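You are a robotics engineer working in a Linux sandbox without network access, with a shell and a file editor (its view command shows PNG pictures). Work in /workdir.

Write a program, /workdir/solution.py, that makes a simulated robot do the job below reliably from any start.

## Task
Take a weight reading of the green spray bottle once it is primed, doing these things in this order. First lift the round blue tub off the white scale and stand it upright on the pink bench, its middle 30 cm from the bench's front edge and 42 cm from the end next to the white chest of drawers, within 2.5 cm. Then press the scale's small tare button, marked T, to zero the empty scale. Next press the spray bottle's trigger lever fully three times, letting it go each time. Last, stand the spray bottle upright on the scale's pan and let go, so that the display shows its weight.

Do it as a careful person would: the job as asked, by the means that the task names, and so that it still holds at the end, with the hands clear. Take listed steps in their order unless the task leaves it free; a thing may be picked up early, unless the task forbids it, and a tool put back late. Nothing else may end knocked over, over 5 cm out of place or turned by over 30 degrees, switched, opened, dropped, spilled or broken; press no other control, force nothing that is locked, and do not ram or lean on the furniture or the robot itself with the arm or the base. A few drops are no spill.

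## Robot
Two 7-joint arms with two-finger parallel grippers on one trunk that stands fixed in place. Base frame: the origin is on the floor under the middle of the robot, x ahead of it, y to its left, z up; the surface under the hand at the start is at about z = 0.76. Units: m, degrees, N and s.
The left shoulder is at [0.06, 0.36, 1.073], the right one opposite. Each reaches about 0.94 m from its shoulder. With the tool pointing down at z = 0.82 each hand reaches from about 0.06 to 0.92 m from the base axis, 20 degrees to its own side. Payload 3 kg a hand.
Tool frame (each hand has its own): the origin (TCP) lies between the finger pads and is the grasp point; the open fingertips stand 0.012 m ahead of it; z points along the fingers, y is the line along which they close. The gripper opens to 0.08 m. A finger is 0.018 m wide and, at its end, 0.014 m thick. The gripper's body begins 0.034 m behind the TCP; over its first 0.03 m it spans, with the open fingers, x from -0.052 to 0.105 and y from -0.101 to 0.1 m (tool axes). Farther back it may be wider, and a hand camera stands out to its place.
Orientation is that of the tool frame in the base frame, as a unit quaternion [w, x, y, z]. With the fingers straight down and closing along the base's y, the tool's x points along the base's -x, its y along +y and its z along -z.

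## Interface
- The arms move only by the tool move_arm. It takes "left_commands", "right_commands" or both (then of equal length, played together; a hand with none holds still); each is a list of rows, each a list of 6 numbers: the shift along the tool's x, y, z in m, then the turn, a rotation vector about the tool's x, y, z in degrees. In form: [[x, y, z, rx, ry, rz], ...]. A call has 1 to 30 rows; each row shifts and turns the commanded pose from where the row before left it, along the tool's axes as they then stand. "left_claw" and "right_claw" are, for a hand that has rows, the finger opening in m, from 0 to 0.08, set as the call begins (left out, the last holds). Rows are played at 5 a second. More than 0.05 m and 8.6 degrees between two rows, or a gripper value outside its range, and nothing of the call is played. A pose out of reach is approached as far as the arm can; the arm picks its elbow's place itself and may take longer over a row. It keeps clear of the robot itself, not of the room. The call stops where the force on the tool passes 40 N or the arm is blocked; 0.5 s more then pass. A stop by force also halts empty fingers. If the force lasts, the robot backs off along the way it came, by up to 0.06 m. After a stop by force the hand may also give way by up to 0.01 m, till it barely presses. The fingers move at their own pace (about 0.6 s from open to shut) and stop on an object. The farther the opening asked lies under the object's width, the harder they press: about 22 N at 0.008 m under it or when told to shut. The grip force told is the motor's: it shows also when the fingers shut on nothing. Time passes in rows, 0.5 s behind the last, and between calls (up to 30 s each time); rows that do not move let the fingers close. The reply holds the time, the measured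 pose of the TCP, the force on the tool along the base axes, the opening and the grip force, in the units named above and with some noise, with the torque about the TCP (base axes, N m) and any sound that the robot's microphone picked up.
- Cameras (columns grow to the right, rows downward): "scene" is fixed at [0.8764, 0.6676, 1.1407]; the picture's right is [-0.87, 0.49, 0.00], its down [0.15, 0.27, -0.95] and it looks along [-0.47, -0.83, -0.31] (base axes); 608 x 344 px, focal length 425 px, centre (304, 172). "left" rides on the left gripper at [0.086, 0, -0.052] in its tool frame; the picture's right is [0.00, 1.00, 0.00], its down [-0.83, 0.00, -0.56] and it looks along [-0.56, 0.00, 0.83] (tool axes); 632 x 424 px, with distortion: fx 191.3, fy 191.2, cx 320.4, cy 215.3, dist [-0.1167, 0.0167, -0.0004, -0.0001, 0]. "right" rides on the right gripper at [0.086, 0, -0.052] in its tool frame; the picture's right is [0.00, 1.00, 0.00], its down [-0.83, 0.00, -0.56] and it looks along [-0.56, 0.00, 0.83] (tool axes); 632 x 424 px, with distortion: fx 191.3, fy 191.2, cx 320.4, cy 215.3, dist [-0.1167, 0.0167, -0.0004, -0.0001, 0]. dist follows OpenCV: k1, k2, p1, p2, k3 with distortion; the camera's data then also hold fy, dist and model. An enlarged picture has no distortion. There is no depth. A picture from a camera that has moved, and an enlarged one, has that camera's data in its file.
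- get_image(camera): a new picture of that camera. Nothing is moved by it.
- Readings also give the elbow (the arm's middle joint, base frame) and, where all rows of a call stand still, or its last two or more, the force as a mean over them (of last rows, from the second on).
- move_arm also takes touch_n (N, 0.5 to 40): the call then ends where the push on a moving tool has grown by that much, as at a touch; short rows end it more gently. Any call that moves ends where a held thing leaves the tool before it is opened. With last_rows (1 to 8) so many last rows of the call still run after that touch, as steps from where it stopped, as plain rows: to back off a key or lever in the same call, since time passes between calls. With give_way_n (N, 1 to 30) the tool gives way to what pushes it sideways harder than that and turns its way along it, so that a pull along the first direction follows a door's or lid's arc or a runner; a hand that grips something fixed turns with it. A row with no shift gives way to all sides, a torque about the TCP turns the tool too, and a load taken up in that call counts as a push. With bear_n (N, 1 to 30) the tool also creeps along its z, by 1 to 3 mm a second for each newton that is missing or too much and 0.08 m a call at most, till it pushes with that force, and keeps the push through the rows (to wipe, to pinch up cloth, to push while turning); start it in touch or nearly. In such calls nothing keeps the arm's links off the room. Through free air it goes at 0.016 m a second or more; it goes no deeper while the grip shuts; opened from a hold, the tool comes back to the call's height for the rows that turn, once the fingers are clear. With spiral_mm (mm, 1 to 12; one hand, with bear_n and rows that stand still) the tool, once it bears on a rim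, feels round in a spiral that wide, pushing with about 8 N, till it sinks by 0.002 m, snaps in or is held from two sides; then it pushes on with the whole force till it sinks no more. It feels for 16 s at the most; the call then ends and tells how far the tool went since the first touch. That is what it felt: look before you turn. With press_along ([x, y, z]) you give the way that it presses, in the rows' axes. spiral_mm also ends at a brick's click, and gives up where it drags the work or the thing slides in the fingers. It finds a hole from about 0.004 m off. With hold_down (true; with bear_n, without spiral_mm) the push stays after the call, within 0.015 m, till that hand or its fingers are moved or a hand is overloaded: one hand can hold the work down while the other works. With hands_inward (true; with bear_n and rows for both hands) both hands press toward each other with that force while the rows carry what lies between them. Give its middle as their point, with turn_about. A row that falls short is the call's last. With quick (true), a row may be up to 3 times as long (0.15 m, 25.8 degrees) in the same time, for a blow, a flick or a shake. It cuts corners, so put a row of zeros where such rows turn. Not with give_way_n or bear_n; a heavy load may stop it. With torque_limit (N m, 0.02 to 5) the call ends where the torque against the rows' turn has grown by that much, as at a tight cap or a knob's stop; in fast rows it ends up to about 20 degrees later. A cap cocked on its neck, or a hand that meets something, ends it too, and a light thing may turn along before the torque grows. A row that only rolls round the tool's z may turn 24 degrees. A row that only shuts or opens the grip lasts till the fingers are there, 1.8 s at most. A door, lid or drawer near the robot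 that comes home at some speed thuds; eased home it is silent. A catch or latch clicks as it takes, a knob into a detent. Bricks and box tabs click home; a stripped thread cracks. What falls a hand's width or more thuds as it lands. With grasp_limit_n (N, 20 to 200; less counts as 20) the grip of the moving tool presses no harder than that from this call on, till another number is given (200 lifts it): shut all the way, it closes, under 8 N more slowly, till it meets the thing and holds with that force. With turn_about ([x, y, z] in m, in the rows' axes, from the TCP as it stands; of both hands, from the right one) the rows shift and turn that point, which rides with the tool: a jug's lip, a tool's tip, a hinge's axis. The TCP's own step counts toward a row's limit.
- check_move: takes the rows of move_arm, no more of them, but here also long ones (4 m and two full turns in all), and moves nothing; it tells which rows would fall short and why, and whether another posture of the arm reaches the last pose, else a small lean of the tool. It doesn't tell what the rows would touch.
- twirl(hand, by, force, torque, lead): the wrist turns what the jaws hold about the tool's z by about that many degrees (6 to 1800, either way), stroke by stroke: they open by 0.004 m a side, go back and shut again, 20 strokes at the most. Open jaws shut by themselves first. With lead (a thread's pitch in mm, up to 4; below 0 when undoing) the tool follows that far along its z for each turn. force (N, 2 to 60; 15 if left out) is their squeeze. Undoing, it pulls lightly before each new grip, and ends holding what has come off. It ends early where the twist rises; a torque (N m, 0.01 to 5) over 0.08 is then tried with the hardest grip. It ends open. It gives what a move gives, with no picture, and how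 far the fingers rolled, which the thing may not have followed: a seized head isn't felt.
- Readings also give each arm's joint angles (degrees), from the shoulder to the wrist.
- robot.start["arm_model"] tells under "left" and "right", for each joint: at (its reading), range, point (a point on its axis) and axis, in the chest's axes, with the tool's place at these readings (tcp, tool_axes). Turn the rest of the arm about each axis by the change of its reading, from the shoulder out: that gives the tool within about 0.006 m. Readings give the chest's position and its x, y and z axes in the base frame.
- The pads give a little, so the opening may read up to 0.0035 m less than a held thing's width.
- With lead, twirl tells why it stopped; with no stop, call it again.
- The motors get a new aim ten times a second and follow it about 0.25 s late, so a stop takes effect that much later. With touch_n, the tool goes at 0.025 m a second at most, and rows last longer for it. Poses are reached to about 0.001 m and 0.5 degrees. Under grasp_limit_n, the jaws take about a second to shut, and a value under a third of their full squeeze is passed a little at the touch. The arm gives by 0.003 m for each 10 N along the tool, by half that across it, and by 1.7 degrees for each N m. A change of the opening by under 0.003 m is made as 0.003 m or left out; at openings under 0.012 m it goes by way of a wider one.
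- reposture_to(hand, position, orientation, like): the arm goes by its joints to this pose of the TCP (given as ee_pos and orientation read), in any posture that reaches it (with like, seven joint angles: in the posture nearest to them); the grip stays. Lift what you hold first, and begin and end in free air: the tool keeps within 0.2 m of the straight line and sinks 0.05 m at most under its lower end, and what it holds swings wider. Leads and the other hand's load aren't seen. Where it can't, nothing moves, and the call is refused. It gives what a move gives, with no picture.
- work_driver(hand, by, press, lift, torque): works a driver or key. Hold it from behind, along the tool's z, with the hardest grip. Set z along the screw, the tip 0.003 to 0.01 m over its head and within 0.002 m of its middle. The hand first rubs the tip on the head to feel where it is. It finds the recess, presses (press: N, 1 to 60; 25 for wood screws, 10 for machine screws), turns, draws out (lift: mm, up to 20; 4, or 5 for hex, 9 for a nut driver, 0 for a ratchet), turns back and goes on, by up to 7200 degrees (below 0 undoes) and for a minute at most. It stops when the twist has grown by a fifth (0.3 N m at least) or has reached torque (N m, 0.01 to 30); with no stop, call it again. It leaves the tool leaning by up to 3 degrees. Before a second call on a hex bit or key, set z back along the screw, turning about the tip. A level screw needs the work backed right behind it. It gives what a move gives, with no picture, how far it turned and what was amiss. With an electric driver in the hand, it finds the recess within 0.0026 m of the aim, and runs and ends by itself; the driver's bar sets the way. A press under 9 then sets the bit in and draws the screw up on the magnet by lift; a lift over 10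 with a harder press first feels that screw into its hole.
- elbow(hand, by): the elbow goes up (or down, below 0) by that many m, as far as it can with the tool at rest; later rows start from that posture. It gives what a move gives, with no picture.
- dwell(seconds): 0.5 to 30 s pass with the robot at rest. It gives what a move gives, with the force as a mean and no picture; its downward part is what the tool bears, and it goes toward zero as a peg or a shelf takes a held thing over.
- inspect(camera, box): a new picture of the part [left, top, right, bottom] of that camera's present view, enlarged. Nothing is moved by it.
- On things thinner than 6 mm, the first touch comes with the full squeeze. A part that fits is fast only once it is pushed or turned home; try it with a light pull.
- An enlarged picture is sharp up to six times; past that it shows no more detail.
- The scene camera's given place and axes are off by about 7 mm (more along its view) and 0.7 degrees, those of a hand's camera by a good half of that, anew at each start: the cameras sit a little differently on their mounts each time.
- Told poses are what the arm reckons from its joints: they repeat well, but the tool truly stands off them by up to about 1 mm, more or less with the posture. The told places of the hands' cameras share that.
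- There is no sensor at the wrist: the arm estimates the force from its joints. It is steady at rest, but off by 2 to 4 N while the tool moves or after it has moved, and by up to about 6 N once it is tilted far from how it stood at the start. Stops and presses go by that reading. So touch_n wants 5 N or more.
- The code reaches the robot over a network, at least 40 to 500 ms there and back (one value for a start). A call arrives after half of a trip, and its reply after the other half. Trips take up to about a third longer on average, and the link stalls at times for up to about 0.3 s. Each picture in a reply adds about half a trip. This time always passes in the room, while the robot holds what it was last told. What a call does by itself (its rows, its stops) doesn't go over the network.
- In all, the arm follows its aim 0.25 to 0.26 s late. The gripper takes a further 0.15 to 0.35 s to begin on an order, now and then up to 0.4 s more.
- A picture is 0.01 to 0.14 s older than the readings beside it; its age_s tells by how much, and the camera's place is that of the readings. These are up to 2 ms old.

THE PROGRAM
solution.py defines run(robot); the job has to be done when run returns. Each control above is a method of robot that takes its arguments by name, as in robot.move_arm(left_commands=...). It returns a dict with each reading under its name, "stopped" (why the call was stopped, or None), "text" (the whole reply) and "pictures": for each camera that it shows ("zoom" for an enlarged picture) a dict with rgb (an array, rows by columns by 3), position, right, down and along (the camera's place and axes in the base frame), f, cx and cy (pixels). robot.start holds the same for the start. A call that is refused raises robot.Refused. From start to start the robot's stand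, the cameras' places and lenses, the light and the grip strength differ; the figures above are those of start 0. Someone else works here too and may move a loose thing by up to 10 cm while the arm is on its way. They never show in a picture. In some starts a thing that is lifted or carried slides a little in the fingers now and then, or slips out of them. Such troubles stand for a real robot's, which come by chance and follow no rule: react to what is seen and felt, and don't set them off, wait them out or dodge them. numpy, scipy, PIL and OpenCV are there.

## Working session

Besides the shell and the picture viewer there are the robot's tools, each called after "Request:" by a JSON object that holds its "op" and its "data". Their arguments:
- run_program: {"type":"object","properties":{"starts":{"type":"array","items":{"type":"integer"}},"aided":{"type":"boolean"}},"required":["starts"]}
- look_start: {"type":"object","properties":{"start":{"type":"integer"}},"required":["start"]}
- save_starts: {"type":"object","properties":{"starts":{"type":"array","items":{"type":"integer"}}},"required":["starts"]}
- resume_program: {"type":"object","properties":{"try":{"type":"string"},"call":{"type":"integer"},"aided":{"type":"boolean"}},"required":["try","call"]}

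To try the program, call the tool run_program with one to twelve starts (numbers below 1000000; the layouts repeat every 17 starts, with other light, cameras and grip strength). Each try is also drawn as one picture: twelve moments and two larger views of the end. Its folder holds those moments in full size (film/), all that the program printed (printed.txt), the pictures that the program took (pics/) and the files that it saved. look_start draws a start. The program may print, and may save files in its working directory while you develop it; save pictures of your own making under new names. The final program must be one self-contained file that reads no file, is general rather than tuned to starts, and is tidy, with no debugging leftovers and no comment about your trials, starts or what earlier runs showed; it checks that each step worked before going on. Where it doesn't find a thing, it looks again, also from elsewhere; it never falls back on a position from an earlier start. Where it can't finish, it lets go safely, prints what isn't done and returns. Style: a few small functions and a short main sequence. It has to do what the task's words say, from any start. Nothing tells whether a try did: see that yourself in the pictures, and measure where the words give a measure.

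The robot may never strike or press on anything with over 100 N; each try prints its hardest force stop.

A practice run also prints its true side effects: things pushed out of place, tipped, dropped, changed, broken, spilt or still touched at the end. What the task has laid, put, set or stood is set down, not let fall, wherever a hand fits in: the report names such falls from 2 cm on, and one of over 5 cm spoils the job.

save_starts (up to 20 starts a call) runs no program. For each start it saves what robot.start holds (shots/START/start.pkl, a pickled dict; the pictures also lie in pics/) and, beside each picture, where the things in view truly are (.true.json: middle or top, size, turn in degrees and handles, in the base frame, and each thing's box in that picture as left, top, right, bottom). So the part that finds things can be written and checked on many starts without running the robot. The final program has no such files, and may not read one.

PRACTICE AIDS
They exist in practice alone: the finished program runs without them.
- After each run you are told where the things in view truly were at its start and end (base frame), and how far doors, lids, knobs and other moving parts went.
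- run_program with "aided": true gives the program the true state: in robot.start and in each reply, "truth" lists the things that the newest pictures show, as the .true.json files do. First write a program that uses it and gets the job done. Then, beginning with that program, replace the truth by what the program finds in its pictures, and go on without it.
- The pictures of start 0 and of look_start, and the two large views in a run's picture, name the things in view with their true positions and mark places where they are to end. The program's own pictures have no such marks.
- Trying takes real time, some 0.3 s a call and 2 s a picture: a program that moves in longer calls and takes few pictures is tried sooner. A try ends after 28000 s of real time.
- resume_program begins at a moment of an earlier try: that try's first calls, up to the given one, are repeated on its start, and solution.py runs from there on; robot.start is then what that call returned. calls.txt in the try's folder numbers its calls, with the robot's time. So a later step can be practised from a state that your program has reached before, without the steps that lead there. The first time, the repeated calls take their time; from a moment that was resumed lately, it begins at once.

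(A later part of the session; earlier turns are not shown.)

View /tmp/m204.png

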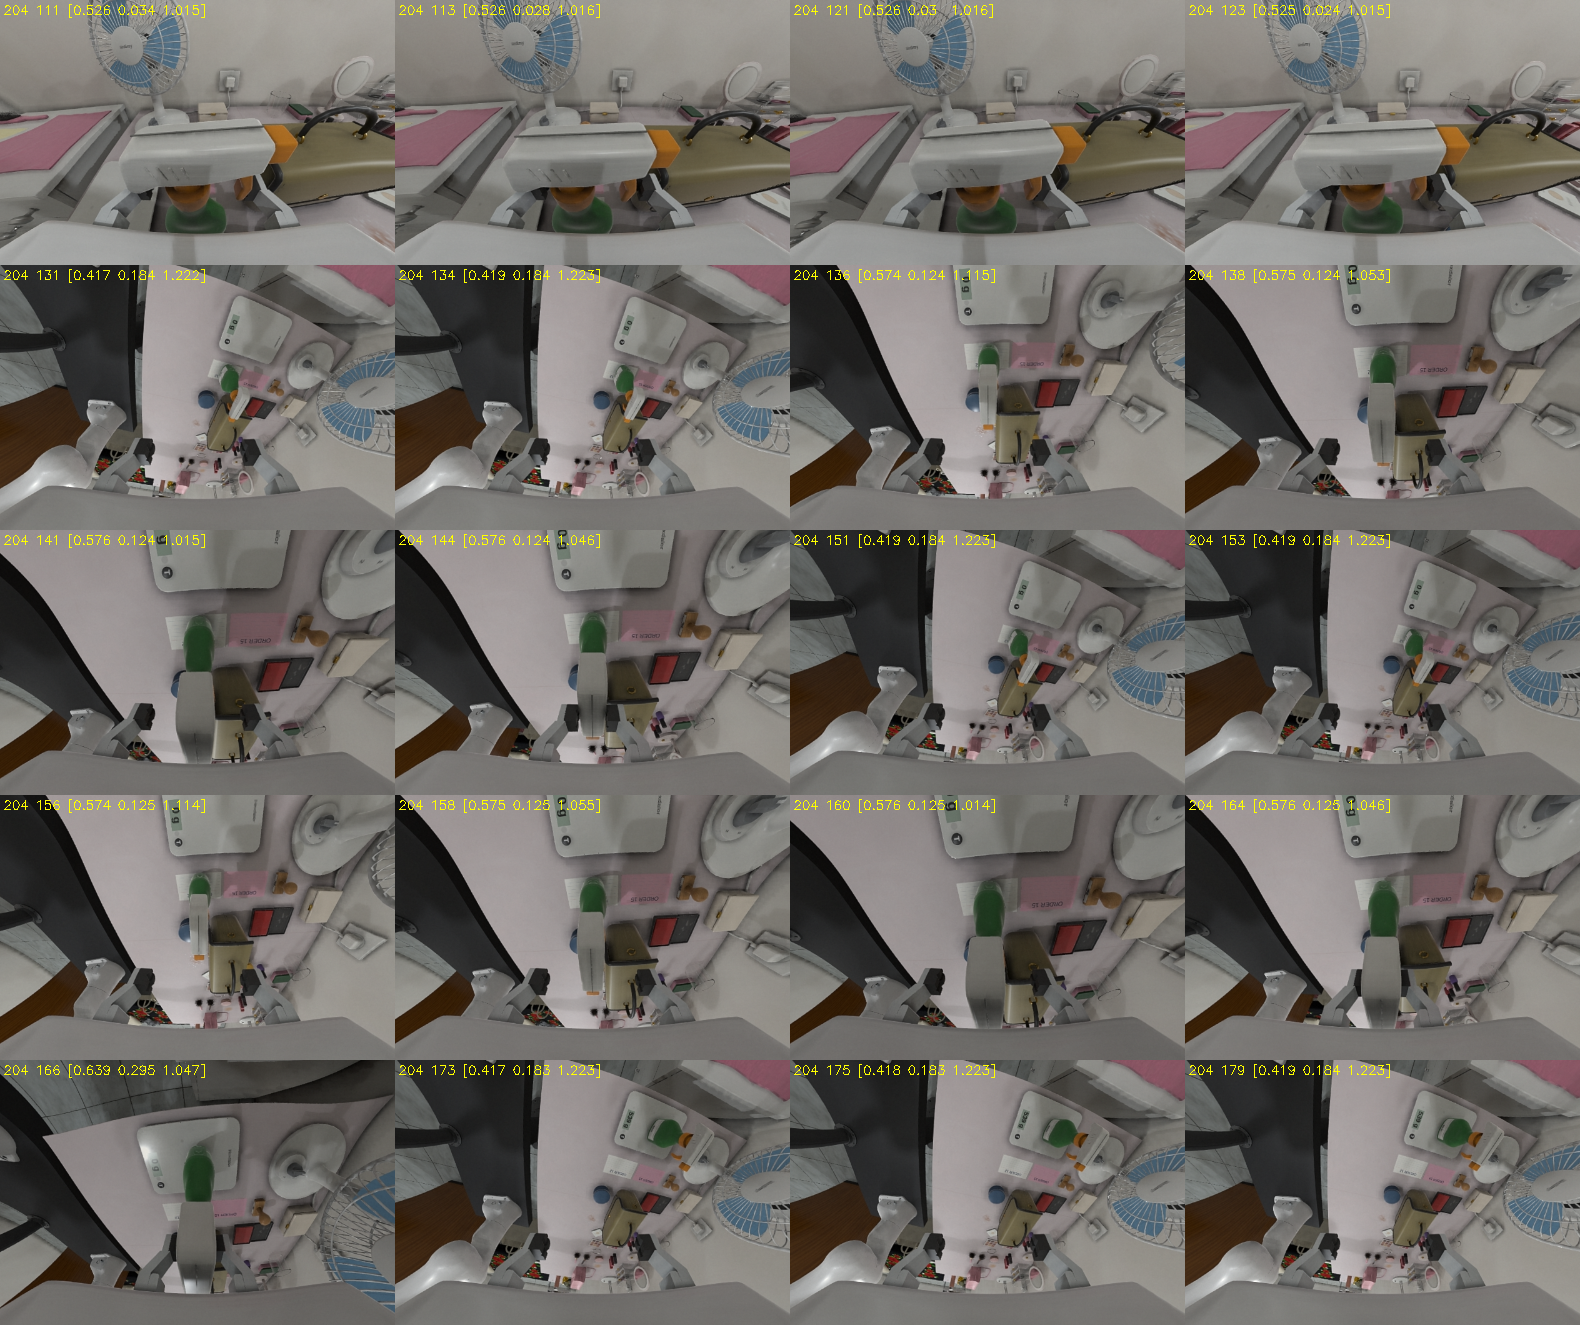

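View /tmp/ends.png

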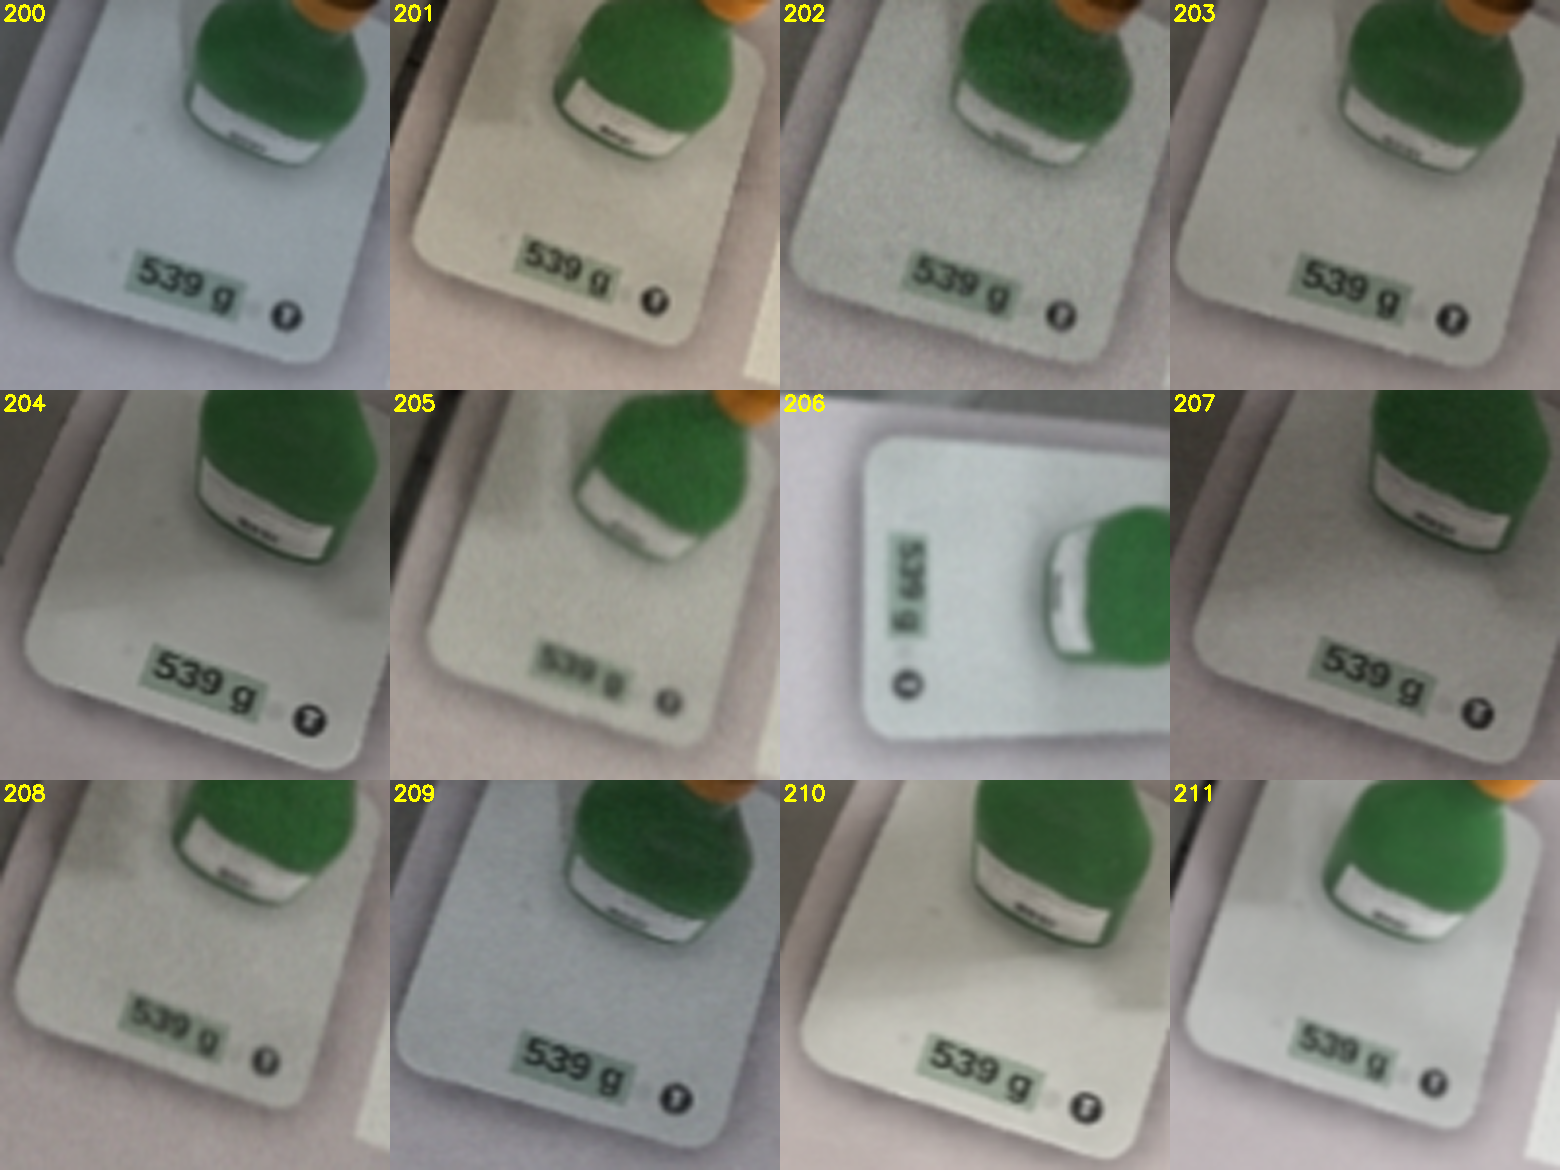

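Request:
{"op": "run_program", "data": {"starts": [400,401,402,403,404,405,406,407,408,409,410,411], "aided": false}}

```text
start 400: the program ran to its end; ended at 198 s after 138 calls; force stops 0; side effects: none; picture: runs/032_start400/film.png
truly, at the start (base frame, m): hair mask tub middle [0.628, 0.21, 0.799], turned 90.0 degrees; packing bench top [0.75, -0.43, 0.76], turned 90.0 degrees; kitchen scale tare button middle [0.524, 0.155, 0.779], slid to -0.0 (shut 0.0, open 0.002); water spray bottle trigger middle [0.57, 0.011, 0.941], turned to -0.0 degrees (shut 0.0, open 20.0); water spray bottle middle [0.57, 0.042, 0.873], turned 90.0 degrees; kitchen scale pan top [0.628, 0.21, 0.778], turned -90.0 degrees; olive handbag flap middle [0.618, -0.17, 0.888], turned to -0.0 degrees (shut 0.0, open 150.0); olive handbag middle [0.64, -0.17, 0.83], turned -90.0 degrees; index card middle [0.565, 0.04, 0.76], turned -180.0 degrees; ink pad middle [0.805, -0.09, 0.768], turned -90.0 degrees; index card middle [0.7, 0.04, 0.76], turned -180.0 degrees; hand cream pot lid middle [0.745, -0.3, 0.796], turned -90.0 degrees; hair mask tub lid middle [0.628, 0.21, 0.817], turned 90.0 degrees; rubber stamp middle [0.8, 0.045, 0.799], turned -90.0 degrees; hand cream pot middle [0.745, -0.3, 0.779], turned -90.0 degrees; desk fan vanes middle [0.879, 0.18, 1.025], turned to -0.0 degrees (shut 0.0, open 180.0)
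truly, at the end (base frame, m): hair mask tub middle [0.528, -0.099, 0.781], turned 90.0 degrees; packing bench top [0.75, -0.43, 0.76], turned 90.0 degrees; kitchen scale tare button middle [0.524, 0.155, 0.779], slid to -0.0 (shut 0.0, open 0.002); water spray bottle trigger middle [0.626, 0.167, 0.958], turned to -0.0 degrees (shut 0.0, open 20.0); water spray bottle middle [0.629, 0.198, 0.89], turned 84.0 degrees; kitchen scale pan top [0.628, 0.21, 0.778], turned -90.0 degrees; nude eyeshadow palette lid middle [0.61, -0.49, 0.771], turned to -0.0 degrees (shut 0.0, open 120.0); nude eyeshadow palette middle [0.61, -0.49, 0.764], turned -98.0 degrees; makeup brush middle [0.52, -0.74, 0.776], turned 94.0 degrees; highlighter box middle [0.59, -0.38, 0.764], turned -48.0 degrees; hair mask tub lid middle [0.528, -0.099, 0.799], turned 90.0 degrees; olive handbag flap middle [0.618, -0.17, 0.888], turned to -0.0 degrees (shut 0.0, open 150.0); makeup brush middle [0.585, -0.74, 0.776], turned 87.0 degrees; thin bangle middle [0.645, -0.595, 0.762], turned 120.0 degrees; index card middle [0.565, 0.039, 0.76], turned -180.0 degrees; kitchen scale middle [0.61, 0.21, 0.769], turned -90.0 degrees
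truly, parts that move: kitchen scale tare button slides from 0 (shut) to 2 (open) mm: -0 at the start, -0 to 1.5 on the way, -0 at the end; water spray bottle trigger turns from 0 (shut) to 20 (open) degrees: -0 at the start, -0 to 20 on the way, -0 at the end; olive handbag flap turns from 0 (shut) to 150 (open) degrees: -0 at the start, -0 to -0 on the way, -0 at the end; desk fan vanes turns from 0 (shut) to 180 (open) degrees: -0 at the start, -0 to -0 on the way, -0 at the end; nude eyeshadow palette lid turns from 0 (shut) to 120 (open) degrees: -0 at the start, -0 to -0 on the way, -0 at the end; desk fan speed dial turns from 0 (shut) to 120 (open) degrees: 0 at the start, 0 to 0 on the way, 0 at the end; binder clip lever turns from 0 (shut) to 41 (open) degrees: -0 at the start, -0 to -0 on the way, -0 at the end
Done.

start 401: the program ran to its end; ended at 155 s after 135 calls; force stops 0; side effects: none; picture: runs/032_start401/film.png
truly, at the start (base frame, m): hair mask tub middle [0.628, 0.11, 0.799], turned 90.0 degrees; packing bench top [0.75, -0.53, 0.76], turned 90.0 degrees; kitchen scale tare button middle [0.524, 0.055, 0.779], slid to -0.0 (shut 0.0, open 0.002); water spray bottle trigger middle [0.57, -0.089, 0.941], turned to -0.0 degrees (shut 0.0, open 20.0); water spray bottle middle [0.57, -0.059, 0.873], turned 90.0 degrees; kitchen scale pan top [0.628, 0.11, 0.778], turned -90.0 degrees; olive handbag flap middle [0.618, -0.27, 0.888], turned to -0.0 degrees (shut 0.0, open 150.0); hair mask tub lid middle [0.628, 0.11, 0.817], turned 90.0 degrees; kitchen scale middle [0.61, 0.11, 0.769], turned -90.0 degrees; olive handbag middle [0.64, -0.27, 0.83], turned -90.0 degrees; desk fan vanes middle [0.879, 0.08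, 1.025], turned to -0.0 degrees (shut 0.0, open 180.0); index card middle [0.565, -0.06, 0.76], turned 180.0 degrees; index card middle [0.7, -0.06, 0.76], turned -180.0 degrees; desk fan speed dial middle [0.85, 0.084, 0.807], turned to 0.0 degrees (shut 0.0, open 120.0); highlighter box middle [0.59, -0.48, 0.764], turned -48.0 degrees; desk fan middle [0.92, 0.074, 0.959], turned -98.0 degrees
truly, at the end (base frame, m): hair mask tub middle [0.529, -0.196, 0.781], turned 90.0 degrees; packing bench top [0.75, -0.53, 0.76], turned 90.0 degrees; kitchen scale tare button middle [0.524, 0.055, 0.779], slid to -0.0 (shut 0.0, open 0.002); water spray bottle trigger middle [0.63, 0.071, 0.958], turned to -0.0 degrees (shut 0.0, open 20.0); water spray bottle middle [0.63, 0.101, 0.89], turned 89.0 degrees; kitchen scale pan top [0.628, 0.11, 0.778], turned -90.0 degrees; olive handbag flap middle [0.618, -0.27, 0.888], turned to -0.0 degrees (shut 0.0, open 150.0); highlighter box middle [0.59, -0.48, 0.764], turned -48.0 degrees; nude eyeshadow palette lid middle [0.61, -0.59, 0.771], turned to -0.0 degrees (shut 0.0, open 120.0); nude eyeshadow palette middle [0.61, -0.59, 0.764], turned -98.0 degrees; kitchen scale middle [0.61, 0.11, 0.769], turned -90.0 degrees; binder clip lever middle [0.674, -0.481, 0.768], turned to -0.0 degrees (shut 0.0, open 41.0)
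truly, parts that move: kitchen scale tare button slides from 0 (shut) to 2 (open) mm: -0 at the start, -0 to 1.5 on the way, -0 at the end; water spray bottle trigger turns from 0 (shut) to 20 (open) degrees: -0 at the start, -0 to 20 on the way, -0 at the end; olive handbag flap turns from 0 (shut) to 150 (open) degrees: -0 at the start, -0 to -0 on the way, -0 at the end; desk fan vanes turns from 0 (shut) to 180 (open) degrees: -0 at the start, -0 to -0 on the way, -0 at the end; desk fan speed dial turns from 0 (shut) to 120 (open) degrees: 0 at the start, 0 to 0 on the way, 0 at the end; nude eyeshadow palette lid turns from 0 (shut) to 120 (open) degrees: -0 at the start, -0 to -0 on the way, -0 at the end; binder clip lever turns from 0 (shut) to 41 (open) degrees: -0 at the start, -0 to -0 on the way, -0 at the end
Done.

start 402: the program ran to its end; ended at 203 s after 172 calls; force stops 0; side effects: none; picture: runs/032_start402/film.png
truly, at the start (base frame, m): hair mask tub middle [0.578, 0.16, 0.799], turned 90.0 degrees; packing bench top [0.7, -0.48, 0.76], turned 90.0 degrees; kitchen scale tare button middle [0.474, 0.105, 0.779], slid to -0.0 (shut 0.0, open 0.002); water spray bottle trigger middle [0.52, -0.039, 0.941], turned to -0.0 degrees (shut 0.0, open 20.0); water spray bottle middle [0.52, -0.009, 0.873], turned 90.0 degrees; kitchen scale pan top [0.578, 0.16, 0.778], turned -90.0 degrees; olive handbag flap middle [0.568, -0.22, 0.888], turned to -0.0 degrees (shut 0.0, open 150.0); desk fan vanes middle [0.829, 0.13, 1.025], turned to -0.0 degrees (shut 0.0, open 180.0); hair mask tub lid middle [0.578, 0.16, 0.817], turned 90.0 degrees; olive handbag middle [0.59, -0.22, 0.83], turned -90.0 degrees; kitchen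 scale middle [0.56, 0.16, 0.769], turned -90.0 degrees; desk fan speed dial middle [0.8, 0.134, 0.807], turned to 0.0 degrees (shut 0.0, open 120.0); face cloth middle [0.769, 0.521, 0.803], its own corners [[0.924, 0.363, 0.803], [0.927, 0.665, 0.803], [0.623, 0.673, 0.803], [0.621, 0.371, 0.803]], 100% lying open; desk fan middle [0.87, 0.124, 0.959], turned -98.0 degrees; ink pad middle [0.755, -0.14, 0.768], turned -90.0 degrees; hand cream pot lid middle [0.695, -0.35, 0.796], turned -90.0 degrees
truly, at the end (base frame, m): hair mask tub middle [0.481, -0.149, 0.781], turned 89.0 degrees; packing bench top [0.7, -0.48, 0.76], turned 90.0 degrees; kitchen scale tare button middle [0.474, 0.105, 0.779], slid to -0.0 (shut 0.0, open 0.002); water spray bottle trigger middle [0.577, 0.117, 0.958], turned to -0.0 degrees (shut 0.0, open 20.0); water spray bottle middle [0.58, 0.148, 0.89], turned 86.0 degrees; kitchen scale pan top [0.578, 0.16, 0.778], turned -90.0 degrees; nude eyeshadow palette lid middle [0.56, -0.54, 0.771], turned to -0.0 degrees (shut 0.0, open 120.0); nude eyeshadow palette middle [0.56, -0.54, 0.764], turned -98.0 degrees; highlighter box middle [0.54, -0.43, 0.764], turned -48.0 degrees; olive handbag flap middle [0.568, -0.22, 0.888], turned to -0.0 degrees (shut 0.0, open 150.0); desk fan vanes middle [0.829, 0.13, 1.025], turned to -0.0 degrees (shut 0.0, open 180.0); binder clip lever middle [0.624, -0.431, 0.768], turned to -0.0 degrees (shut 0.0, open 41.0); thin bangle middle [0.595, -0.645, 0.762], turned 120.0 degrees; kitchen scale middle [0.56, 0.16, 0.769], turned -90.0 degrees; makeup brush middle [0.47, -0.79, 0.776], turned 94.0 degrees; index card middle [0.515, -0.014, 0.76], turned -180.0 degrees
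truly, parts that move: kitchen scale tare button slides from 0 (shut) to 2 (open) mm: -0 at the start, -0 to 1.6 on the way, -0 at the end; water spray bottle trigger turns from 0 (shut) to 20 (open) degrees: -0 at the start, -0 to 20 on the way, -0 at the end; olive handbag flap turns from 0 (shut) to 150 (open) degrees: -0 at the start, -0 to -0 on the way, -0 at the end; desk fan vanes turns from 0 (shut) to 180 (open) degrees: -0 at the start, -0 to -0 on the way, -0 at the end; desk fan speed dial turns from 0 (shut) to 120 (open) degrees: 0 at the start, 0 to 0 on the way, 0 at the end; nude eyeshadow palette lid turns from 0 (shut) to 120 (open) degrees: -0 at the start, -0 to -0 on the way, -0 at the end; binder clip lever turns from 0 (shut) to 41 (open) degrees: -0 at the start, -0 to -0 on the way, -0 at the end
move_tub: the tub is not where it was
move_tub: the tub slid in the fingers
Done.

start 403: the program ran to its end; ended at 183 s after 133 calls; force stops 0; side effects: none; picture: runs/032_start403/film.png
truly, at the start (base frame, m): hair mask tub middle [0.628, 0.11, 0.799], turned 90.0 degrees; packing bench top [0.75, -0.53, 0.76], turned 90.0 degrees; kitchen scale tare button middle [0.524, 0.055, 0.779], slid to -0.0 (shut 0.0, open 0.002); water spray bottle trigger middle [0.57, -0.089, 0.941], turned to -0.0 degrees (shut 0.0, open 20.0); water spray bottle middle [0.57, -0.058, 0.873], turned 90.0 degrees; kitchen scale pan top [0.628, 0.11, 0.778], turned -90.0 degrees; olive handbag flap middle [0.618, -0.27, 0.888], turned to -0.0 degrees (shut 0.0, open 150.0); olive handbag middle [0.64, -0.27, 0.83], turned -90.0 degrees; desk fan vanes middle [0.879, 0.08, 1.025], turned to -0.0 degrees (shut 0.0, open 180.0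); hair mask tub lid middle [0.628, 0.11, 0.817], turned 90.0 degrees; kitchen scale middle [0.61, 0.11, 0.769], turned -90.0 degrees; index card middle [0.565, -0.06, 0.76], turned -180.0 degrees; desk fan speed dial middle [0.85, 0.084, 0.807], turned to 0.0 degrees (shut 0.0, open 120.0); desk fan middle [0.92, 0.075, 0.959], turned -98.0 degrees; index card middle [0.7, -0.06, 0.76], turned -180.0 degrees; ink pad middle [0.805, -0.19, 0.768], turned -90.0 degrees
truly, at the end (base frame, m): hair mask tub middle [0.522, -0.199, 0.781], turned 90.0 degrees; packing bench top [0.75, -0.53, 0.76], turned 90.0 degrees; kitchen scale tare button middle [0.524, 0.055, 0.779], slid to -0.0 (shut 0.0, open 0.002); water spray bottle trigger middle [0.628, 0.073, 0.958], turned to -0.0 degrees (shut 0.0, open 20.0); water spray bottle middle [0.629, 0.104, 0.89], turned 88.0 degrees; kitchen scale pan top [0.628, 0.11, 0.778], turned -90.0 degrees; olive handbag flap middle [0.618, -0.27, 0.888], turned to -0.0 degrees (shut 0.0, open 150.0); highlighter box middle [0.59, -0.48, 0.764], turned -48.0 degrees; nude eyeshadow palette lid middle [0.61, -0.59, 0.771], turned to -0.0 degrees (shut 0.0, open 120.0); nude eyeshadow palette middle [0.61, -0.59, 0.764], turned -98.0 degrees; kitchen scale middle [0.61, 0.11, 0.769], turned -90.0 degrees; binder clip lever middle [0.674, -0.481, 0.768], turned to -0.0 degrees (shut 0.0, open 41.0); olive handbag middle [0.64, -0.27, 0.83], turned -90.0 degrees
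truly, parts that move: kitchen scale tare button slides from 0 (shut) to 2 (open) mm: -0 at the start, -0 to 1.5 on the way, -0 at the end; water spray bottle trigger turns from 0 (shut) to 20 (open) degrees: -0 at the start, -0 to 20 on the way, -0 at the end; olive handbag flap turns from 0 (shut) to 150 (open) degrees: -0 at the start, -0 to -0 on the way, -0 at the end; desk fan vanes turns from 0 (shut) to 180 (open) degrees: -0 at the start, -0 to -0 on the way, -0 at the end; desk fan speed dial turns from 0 (shut) to 120 (open) degrees: 0 at the start, 0 to 0 on the way, 0 at the end; nude eyeshadow palette lid turns from 0 (shut) to 120 (open) degrees: -0 at the start, -0 to -0 on the way, -0 at the end; binder clip lever turns from 0 (shut) to 41 (open) degrees: -0 at the start, -0 to -0 on the way, -0 at the end
Done.

start 404: the program ran to its end; ended at 210 s after 131 calls; force stops 0; side effects: none; picture: runs/032_start404/film.png
truly, at the start (base frame, m): hair mask tub middle [0.578, 0.16, 0.799], turned 90.0 degrees; packing bench top [0.7, -0.48, 0.76], turned 90.0 degrees; kitchen scale tare button middle [0.474, 0.105, 0.779], slid to -0.0 (shut 0.0, open 0.002); water spray bottle trigger middle [0.52, -0.039, 0.941], turned to -0.0 degrees (shut 0.0, open 20.0); water spray bottle middle [0.52, -0.008, 0.873], turned 90.0 degrees; kitchen scale pan top [0.578, 0.16, 0.778], turned -90.0 degrees; olive handbag flap middle [0.568, -0.22, 0.888], turned to -0.0 degrees (shut 0.0, open 150.0); desk fan vanes middle [0.829, 0.13, 1.025], turned to -0.0 degrees (shut 0.0, open 180.0); hair mask tub lid middle [0.578, 0.16, 0.817], turned 90.0 degrees; olive handbag middle [0.59, -0.22, 0.83], turned -90.0 degrees; kitchen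 scale middle [0.56, 0.16, 0.769], turned -90.0 degrees; ink pad middle [0.755, -0.14, 0.768], turned -90.0 degrees; hand cream pot lid middle [0.695, -0.35, 0.796], turned -90.0 degrees; rubber stamp middle [0.75, -0.005, 0.799], turned -90.0 degrees; index card middle [0.65, -0.01, 0.76], turned -180.0 degrees; hand cream pot middle [0.695, -0.35, 0.779], turned -90.0 degrees
truly, at the end (base frame, m): hair mask tub middle [0.476, -0.148, 0.781], turned 90.0 degrees; packing bench top [0.7, -0.48, 0.76], turned 90.0 degrees; kitchen scale tare button middle [0.474, 0.105, 0.779], slid to -0.0 (shut 0.0, open 0.002); water spray bottle trigger middle [0.578, 0.117, 0.958], turned to -0.0 degrees (shut 0.0, open 20.0); water spray bottle middle [0.578, 0.148, 0.89], turned 90.0 degrees; kitchen scale pan top [0.578, 0.16, 0.778], turned -90.0 degrees; nude eyeshadow palette lid middle [0.56, -0.54, 0.771], turned to -0.0 degrees (shut 0.0, open 120.0); nude eyeshadow palette middle [0.56, -0.54, 0.764], turned -98.0 degrees; highlighter box middle [0.54, -0.43, 0.764], turned -48.0 degrees; olive handbag flap middle [0.568, -0.22, 0.888], turned to -0.0 degrees (shut 0.0, open 150.0); desk fan vanes middle [0.829, 0.13, 1.025], turned to -0.0 degrees (shut 0.0, open 180.0); binder clip lever middle [0.624, -0.431, 0.768], turned to -0.0 degrees (shut 0.0, open 41.0); thin bangle middle [0.595, -0.645, 0.762], turned 120.0 degrees; kitchen scale middle [0.56, 0.16, 0.769], turned -90.0 degrees; makeup brush middle [0.47, -0.79, 0.776], turned 94.0 degrees; index card middle [0.515, -0.011, 0.76], turned -180.0 degrees
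truly, parts that move: kitchen scale tare button slides from 0 (shut) to 2 (open) mm: -0 at the start, -0 to 1.5 on the way, -0 at the end; water spray bottle trigger turns from 0 (shut) to 20 (open) degrees: -0 at the start, -0 to 20 on the way, -0 at the end; olive handbag flap turns from 0 (shut) to 150 (open) degrees: -0 at the start, -0 to -0 on the way, -0 at the end; desk fan vanes turns from 0 (shut) to 180 (open) degrees: -0 at the start, -0 to -0 on the way, -0 at the end; nude eyeshadow palette lid turns from 0 (shut) to 120 (open) degrees: -0 at the start, -0 to -0 on the way, -0 at the end; desk fan speed dial turns from 0 (shut) to 120 (open) degrees: 0 at the start, 0 to 0 on the way, 0 at the end; binder clip lever turns from 0 (shut) to 41 (open) degrees: -0 at the start, -0 to -0 on the way, -0 at the end
Done.

start 405: the program ran to its end; ended at 220 s after 158 calls; force stops 0; side effects: none; picture: runs/032_start405/film.png
truly, at the start (base frame, m): hair mask tub middle [0.628, 0.11, 0.799], turned 90.0 degrees; packing bench top [0.75, -0.53, 0.76], turned 90.0 degrees; kitchen scale tare button middle [0.524, 0.055, 0.779], slid to -0.0 (shut 0.0, open 0.002); water spray bottle trigger middle [0.57, -0.089, 0.941], turned to -0.0 degrees (shut 0.0, open 20.0); water spray bottle middle [0.57, -0.058, 0.873], turned 90.0 degrees; kitchen scale pan top [0.628, 0.11, 0.778], turned -90.0 degrees; olive handbag flap middle [0.618, -0.27, 0.888], turned to -0.0 degrees (shut 0.0, open 150.0); olive handbag middle [0.64, -0.27, 0.83], turned -90.0 degrees; hair mask tub lid middle [0.628, 0.11, 0.817], turned 90.0 degrees; desk fan vanes middle [0.879, 0.08, 1.025], turned to -0.0 degrees (shut 0.0, open 180.0); face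 cloth middle [0.819, 0.471, 0.803], its own corners [[0.974, 0.313, 0.803], [0.977, 0.615, 0.803], [0.673, 0.623, 0.803], [0.671, 0.321, 0.803]], 100% lying open; kitchen scale middle [0.61, 0.11, 0.769], turned -90.0 degrees; hand cream pot lid middle [0.745, -0.4, 0.796], turned -90.0 degrees; index card middle [0.565, -0.06, 0.76], turned -180.0 degrees; ink pad middle [0.805, -0.19, 0.768], turned -90.0 degrees; hand cream pot middle [0.745, -0.4, 0.779], turned -90.0 degrees
truly, at the end (base frame, m): hair mask tub middle [0.527, -0.198, 0.781], turned 90.0 degrees; packing bench top [0.75, -0.53, 0.76], turned 90.0 degrees; kitchen scale tare button middle [0.524, 0.055, 0.779], slid to -0.0 (shut 0.0, open 0.002); water spray bottle trigger middle [0.628, 0.069, 0.958], turned to -0.0 degrees (shut 0.0, open 20.0); water spray bottle middle [0.628, 0.1, 0.89], turned 89.0 degrees; kitchen scale pan top [0.628, 0.11, 0.778], turned -90.0 degrees; olive handbag flap middle [0.618, -0.27, 0.888], turned to -0.0 degrees (shut 0.0, open 150.0); highlighter box middle [0.59, -0.48, 0.764], turned -48.0 degrees; nude eyeshadow palette lid middle [0.61, -0.59, 0.771], turned to -0.0 degrees (shut 0.0, open 120.0); nude eyeshadow palette middle [0.61, -0.59, 0.764], turned -98.0 degrees; kitchen scale middle [0.61, 0.11, 0.769], turned -90.0 degrees; binder clip lever middle [0.674, -0.481, 0.768], turned to -0.0 degrees (shut 0.0, open 41.0)
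truly, parts that move: kitchen scale tare button slides from 0 (shut) to 2 (open) mm: -0 at the start, -0 to 1.6 on the way, -0 at the end; water spray bottle trigger turns from 0 (shut) to 20 (open) degrees: -0 at the start, -0 to 20 on the way, -0 at the end; olive handbag flap turns from 0 (shut) to 150 (open) degrees: -0 at the start, -0 to -0 on the way, -0 at the end; desk fan vanes turns from 0 (shut) to 180 (open) degrees: -0 at the start, -0 to -0 on the way, -0 at the end; nude eyeshadow palette lid turns from 0 (shut) to 120 (open) degrees: -0 at the start, -0 to -0 on the way, -0 at the end; binder clip lever turns from 0 (shut) to 41 (open) degrees: -0 at the start, -0 to -0 on the way, -0 at the end; desk fan speed dial turns from 0 (shut) to 120 (open) degrees: 0 at the start, 0 to 0 on the way, 0 at the end
move_tub: the tub slid in the fingers
Done.

start 406: the program ran to its end; ended at 204 s after 131 calls; force stops 0; side effects: none; picture: runs/032_start406/film.png
truly, at the start (base frame, m): hair mask tub middle [0.578, 0.16, 0.799], turned 90.0 degrees; kitchen scale tare button middle [0.474, 0.105, 0.779], slid to -0.0 (shut 0.0, open 0.002); water spray bottle trigger middle [0.52, -0.039, 0.941], turned to -0.0 degrees (shut 0.0, open 20.0); water spray bottle middle [0.52, -0.008, 0.873], turned 90.0 degrees; kitchen scale pan top [0.578, 0.16, 0.778], turned -90.0 degrees; olive handbag flap middle [0.568, -0.22, 0.888], turned to -0.0 degrees (shut 0.0, open 150.0); hair mask tub lid middle [0.578, 0.16, 0.817], turned 90.0 degrees; olive handbag middle [0.59, -0.22, 0.83], turned -90.0 degrees; kitchen scale middle [0.56, 0.16, 0.769], turned -90.0 degrees; index card middle [0.515, -0.01, 0.76], turned -180.0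 degrees; desk fan vanes middle [0.829, 0.13, 1.025], turned to -0.0 degrees (shut 0.0, open 180.0); index card middle [0.65, -0.01, 0.76], turned -180.0 degrees; ink pad middle [0.755, -0.14, 0.768], turned -90.0 degrees; rubber stamp middle [0.75, -0.005, 0.799], turned -90.0 degrees; hand cream pot lid middle [0.695, -0.35, 0.796], turned -90.0 degrees; desk fan speed dial middle [0.8, 0.134, 0.807], turned to 0.0 degrees (shut 0.0, open 120.0)
truly, at the end (base frame, m): hair mask tub middle [0.477, -0.153, 0.781], turned 90.0 degrees; packing bench top [0.7, -0.48, 0.76], turned 90.0 degrees; kitchen scale tare button middle [0.474, 0.105, 0.779], slid to -0.0 (shut 0.0, open 0.002); water spray bottle trigger middle [0.574, 0.117, 0.958], turned to -0.0 degrees (shut 0.0, open 20.0); water spray bottle middle [0.576, 0.148, 0.89], turned 86.0 degrees; kitchen scale pan top [0.578, 0.16, 0.778], turned -90.0 degrees; nude eyeshadow palette lid middle [0.56, -0.54, 0.771], turned to -0.0 degrees (shut 0.0, open 120.0); nude eyeshadow palette middle [0.56, -0.54, 0.764], turned -98.0 degrees; highlighter box middle [0.54, -0.43, 0.764], turned -48.0 degrees; olive handbag flap middle [0.568, -0.22, 0.888], turned to -0.0 degrees (shut 0.0, open 150.0); desk fan vanes middle [0.829, 0.13, 1.025], turned to -0.0 degrees (shut 0.0, open 180.0); binder clip lever middle [0.624, -0.431, 0.768], turned to -0.0 degrees (shut 0.0, open 41.0); thin bangle middle [0.595, -0.645, 0.762], turned 120.0 degrees; kitchen scale middle [0.56, 0.16, 0.769], turned -90.0 degrees; makeup brush middle [0.47, -0.79, 0.776], turned 94.0 degrees; index card middle [0.515, -0.009, 0.76], turned -180.0 degrees
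truly, parts that move: kitchen scale tare button slides from 0 (shut) to 2 (open) mm: -0 at the start, -0 to 1.6 on the way, -0 at the end; water spray bottle trigger turns from 0 (shut) to 20 (open) degrees: -0 at the start, -0 to 20 on the way, -0 at the end; olive handbag flap turns from 0 (shut) to 150 (open) degrees: -0 at the start, -0 to -0 on the way, -0 at the end; desk fan vanes turns from 0 (shut) to 180 (open) degrees: -0 at the start, -0 to -0 on the way, -0 at the end; desk fan speed dial turns from 0 (shut) to 120 (open) degrees: 0 at the start, 0 to 0 on the way, 0 at the end; nude eyeshadow palette lid turns from 0 (shut) to 120 (open) degrees: -0 at the start, -0 to -0 on the way, -0 at the end; binder clip lever turns from 0 (shut) to 41 (open) degrees: -0 at the start, -0 to -0 on the way, -0 at the end; rose eyeshadow palette lid turns from 0 (shut) to 120 (open) degrees: -0 at the start, -0 to -0 on the way, -0 at the end
Done.

start 407: the program ran to its end; ended at 162 s after 132 calls; force stops 0; side effects: none; picture: runs/032_start407/film.png
truly, at the start (base frame, m): hair mask tub middle [0.578, 0.16, 0.799], turned 90.0 degrees; packing bench top [0.7, -0.48, 0.76], turned 90.0 degrees; kitchen scale tare button middle [0.474, 0.105, 0.779], slid to -0.0 (shut 0.0, open 0.002); water spray bottle trigger middle [0.52, -0.039, 0.941], turned to -0.0 degrees (shut 0.0, open 20.0); water spray bottle middle [0.52, -0.008, 0.873], turned 90.0 degrees; kitchen scale pan top [0.578, 0.16, 0.778], turned -90.0 degrees; olive handbag flap middle [0.568, -0.22, 0.888], turned to -0.0 degrees (shut 0.0, open 150.0); hair mask tub lid middle [0.578, 0.16, 0.817], turned 90.0 degrees; olive handbag middle [0.59, -0.22, 0.83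], turned -90.0 degrees; kitchen scale middle [0.56, 0.16, 0.769], turned -90.0 degrees; index card middle [0.515, -0.01, 0.76], turned -180.0 degrees; hand cream pot lid middle [0.695, -0.35, 0.796], turned -90.0 degrees; ink pad middle [0.755, -0.14, 0.768], turned -90.0 degrees; desk fan vanes middle [0.829, 0.13, 1.025], turned to -0.0 degrees (shut 0.0, open 180.0); index card middle [0.65, -0.01, 0.76], turned -180.0 degrees; rubber stamp middle [0.75, -0.005, 0.799], turned -90.0 degrees
truly, at the end (base frame, m): hair mask tub middle [0.478, -0.148, 0.781], turned 90.0 degrees; packing bench top [0.7, -0.48, 0.76], turned 90.0 degrees; kitchen scale tare button middle [0.474, 0.105, 0.779], slid to -0.0 (shut 0.0, open 0.002); water spray bottle trigger middle [0.58, 0.119, 0.958], turned to -0.0 degrees (shut 0.0, open 20.0); water spray bottle middle [0.58, 0.15, 0.89], turned 91.0 degrees; kitchen scale pan top [0.578, 0.16, 0.778], turned -90.0 degrees; nude eyeshadow palette lid middle [0.56, -0.54, 0.771], turned to -0.0 degrees (shut 0.0, open 120.0); nude eyeshadow palette middle [0.56, -0.54, 0.764], turned -98.0 degrees; highlighter box middle [0.54, -0.43, 0.764], turned -48.0 degrees; olive handbag flap middle [0.568, -0.22, 0.888], turned to -0.0 degrees (shut 0.0, open 150.0); desk fan vanes middle [0.829, 0.13, 1.025], turned to -0.0 degrees (shut 0.0, open 180.0); binder clip lever middle [0.624, -0.431, 0.768], turned to -0.0 degrees (shut 0.0, open 41.0); thin bangle middle [0.595, -0.645, 0.762], turned 120.0 degrees; kitchen scale middle [0.56, 0.16, 0.769], turned -90.0 degrees; makeup brush middle [0.47, -0.79, 0.776], turned 94.0 degrees; index card middle [0.515, -0.011, 0.76], turned -180.0 degrees
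truly, parts that move: kitchen scale tare button slides from 0 (shut) to 2 (open) mm: -0 at the start, -0 to 1.6 on the way, -0 at the end; water spray bottle trigger turns from 0 (shut) to 20 (open) degrees: -0 at the start, -0 to 20 on the way, -0 at the end; olive handbag flap turns from 0 (shut) to 150 (open) degrees: -0 at the start, -0 to -0 on the way, -0 at the end; desk fan vanes turns from 0 (shut) to 180 (open) degrees: -0 at the start, -0 to -0 on the way, -0 at the end; nude eyeshadow palette lid turns from 0 (shut) to 120 (open) degrees: -0 at the start, -0 to -0 on the way, -0 at the end; desk fan speed dial turns from 0 (shut) to 120 (open) degrees: 0 at the start, 0 to 0 on the way, 0 at the end; binder clip lever turns from 0 (shut) to 41 (open) degrees: -0 at the start, -0 to -0 on the way, -0 at the end
Done.

start 408: the program ran to its end; ended at 164 s after 135 calls; force stops 0; side effects: none; picture: runs/032_start408/film.png
truly, at the start (base frame, m): hair mask tub middle [0.628, 0.21, 0.799], turned 90.0 degrees; packing bench top [0.75, -0.43, 0.76], turned 90.0 degrees; kitchen scale tare button middle [0.524, 0.155, 0.779], slid to -0.0 (shut 0.0, open 0.002); water spray bottle trigger middle [0.57, 0.011, 0.941], turned to -0.0 degrees (shut 0.0, open 20.0); water spray bottle middle [0.57, 0.042, 0.873], turned 90.0 degrees; kitchen scale pan top [0.628, 0.21, 0.778], turned -90.0 degrees; olive handbag flap middle [0.618, -0.17, 0.888], turned to -0.0 degrees (shut 0.0, open 150.0); olive handbag middle [0.64, -0.17, 0.83], turned -90.0 degrees; hair mask tub lid middle [0.628, 0.21, 0.817], turned 90.0 degrees; hand cream pot lid middle [0.745, -0.3, 0.796], turned -90.0 degrees; kitchen scale middle [0.61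, 0.21, 0.769], turned -90.0 degrees; ink pad middle [0.805, -0.09, 0.768], turned -90.0 degrees; nail polish bottle cap middle [0.825, -0.334, 0.797], turned -90.0 degrees; nail polish bottle cap middle [0.819, -0.382, 0.797], turned -90.0 degrees; nail polish bottle middle [0.825, -0.334, 0.781], turned -90.0 degrees; binder clip lever middle [0.674, -0.381, 0.768], turned to -0.0 degrees (shut 0.0, open 41.0)
truly, at the end (base frame, m): hair mask tub middle [0.526, -0.095, 0.781], turned 90.0 degrees; packing bench top [0.75, -0.43, 0.76], turned 90.0 degrees; kitchen scale tare button middle [0.524, 0.155, 0.779], slid to -0.0 (shut 0.0, open 0.002); water spray bottle trigger middle [0.628, 0.173, 0.958], turned to -0.0 degrees (shut 0.0, open 20.0); water spray bottle middle [0.63, 0.203, 0.89], turned 86.0 degrees; kitchen scale pan top [0.628, 0.21, 0.778], turned -90.0 degrees; nude eyeshadow palette lid middle [0.61, -0.49, 0.771], turned to -0.0 degrees (shut 0.0, open 120.0); nude eyeshadow palette middle [0.61, -0.49, 0.764], turned -98.0 degrees; makeup brush middle [0.52, -0.74, 0.776], turned 94.0 degrees; highlighter box middle [0.59, -0.38, 0.764], turned -48.0 degrees; hair mask tub lid middle [0.526, -0.095, 0.799], turned 90.0 degrees; makeup brush middle [0.585, -0.74, 0.776], turned 87.0 degrees; olive handbag flap middle [0.618, -0.17, 0.888], turned to -0.0 degrees (shut 0.0, open 150.0); thin bangle middle [0.645, -0.595, 0.762], turned 120.0 degrees; index card middle [0.565, 0.045, 0.76], turned 180.0 degrees; kitchen scale middle [0.61, 0.21, 0.769], turned -90.0 degrees
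truly, parts that move: kitchen scale tare button slides from 0 (shut) to 2 (open) mm: -0 at the start, -0 to 1.6 on the way, -0 at the end; water spray bottle trigger turns from 0 (shut) to 20 (open) degrees: -0 at the start, -0 to 20 on the way, -0 at the end; olive handbag flap turns from 0 (shut) to 150 (open) degrees: -0 at the start, -0 to -0 on the way, -0 at the end; binder clip lever turns from 0 (shut) to 41 (open) degrees: -0 at the start, -0 to -0 on the way, -0 at the end; desk fan vanes turns from 0 (shut) to 180 (open) degrees: -0 at the start, -0 to -0 on the way, -0 at the end; nude eyeshadow palette lid turns from 0 (shut) to 120 (open) degrees: -0 at the start, -0 to -0 on the way, -0 at the end; desk fan speed dial turns from 0 (shut) to 120 (open) degrees: 0 at the start, 0 to 0 on the way, 0 at the end
Done.

start 409: the program ran to its end; ended at 166 s after 131 calls; force stops 0; side effects: none; picture: runs/032_start409/film.png
truly, at the start (base frame, m): hair mask tub middle [0.628, 0.11, 0.799], turned 90.0 degrees; packing bench top [0.75, -0.53, 0.76], turned 90.0 degrees; kitchen scale tare button middle [0.524, 0.055, 0.779], slid to -0.0 (shut 0.0, open 0.002); water spray bottle trigger middle [0.57, -0.089, 0.941], turned to -0.0 degrees (shut 0.0, open 20.0); water spray bottle middle [0.57, -0.059, 0.873], turned 90.0 degrees; kitchen scale pan top [0.628, 0.11, 0.778], turned -90.0 degrees; olive handbag flap middle [0.618, -0.27, 0.888], turned to -0.0 degrees (shut 0.0, open 150.0); olive handbag middle [0.64, -0.27, 0.83], turned -90.0 degrees; hair mask tub lid middle [0.628, 0.11, 0.817], turned 90.0 degrees; binder clip lever middle [0.674, -0.481, 0.768], turned to -0.0 degrees (shut 0.0, open 41.0);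 nail polish bottle cap middle [0.825, -0.434, 0.797], turned -90.0 degrees; highlighter box middle [0.59, -0.48, 0.764], turned -48.0 degrees; ink pad middle [0.805, -0.19, 0.768], turned -90.0 degrees; kitchen scale middle [0.61, 0.11, 0.769], turned -90.0 degrees; nail polish bottle cap middle [0.819, -0.482, 0.797], turned -90.0 degrees; nail polish bottle middle [0.825, -0.434, 0.781], turned -90.0 degrees
truly, at the end (base frame, m): hair mask tub middle [0.528, -0.199, 0.781], turned 90.0 degrees; packing bench top [0.75, -0.53, 0.76], turned 90.0 degrees; kitchen scale tare button middle [0.524, 0.055, 0.779], slid to -0.0 (shut 0.0, open 0.002); water spray bottle trigger middle [0.626, 0.073, 0.958], turned to -0.0 degrees (shut 0.0, open 20.0); water spray bottle middle [0.627, 0.104, 0.89], turned 88.0 degrees; kitchen scale pan top [0.628, 0.11, 0.778], turned -90.0 degrees; olive handbag flap middle [0.618, -0.27, 0.888], turned to -0.0 degrees (shut 0.0, open 150.0); highlighter box middle [0.59, -0.48, 0.764], turned -48.0 degrees; nude eyeshadow palette lid middle [0.61, -0.59, 0.771], turned to -0.0 degrees (shut 0.0, open 120.0); nude eyeshadow palette middle [0.61, -0.59, 0.764], turned -98.0 degrees; kitchen scale middle [0.61, 0.11, 0.769], turned -90.0 degrees; binder clip lever middle [0.674, -0.481, 0.768], turned to -0.0 degrees (shut 0.0, open 41.0); olive handbag middle [0.64, -0.27, 0.83], turned -90.0 degrees
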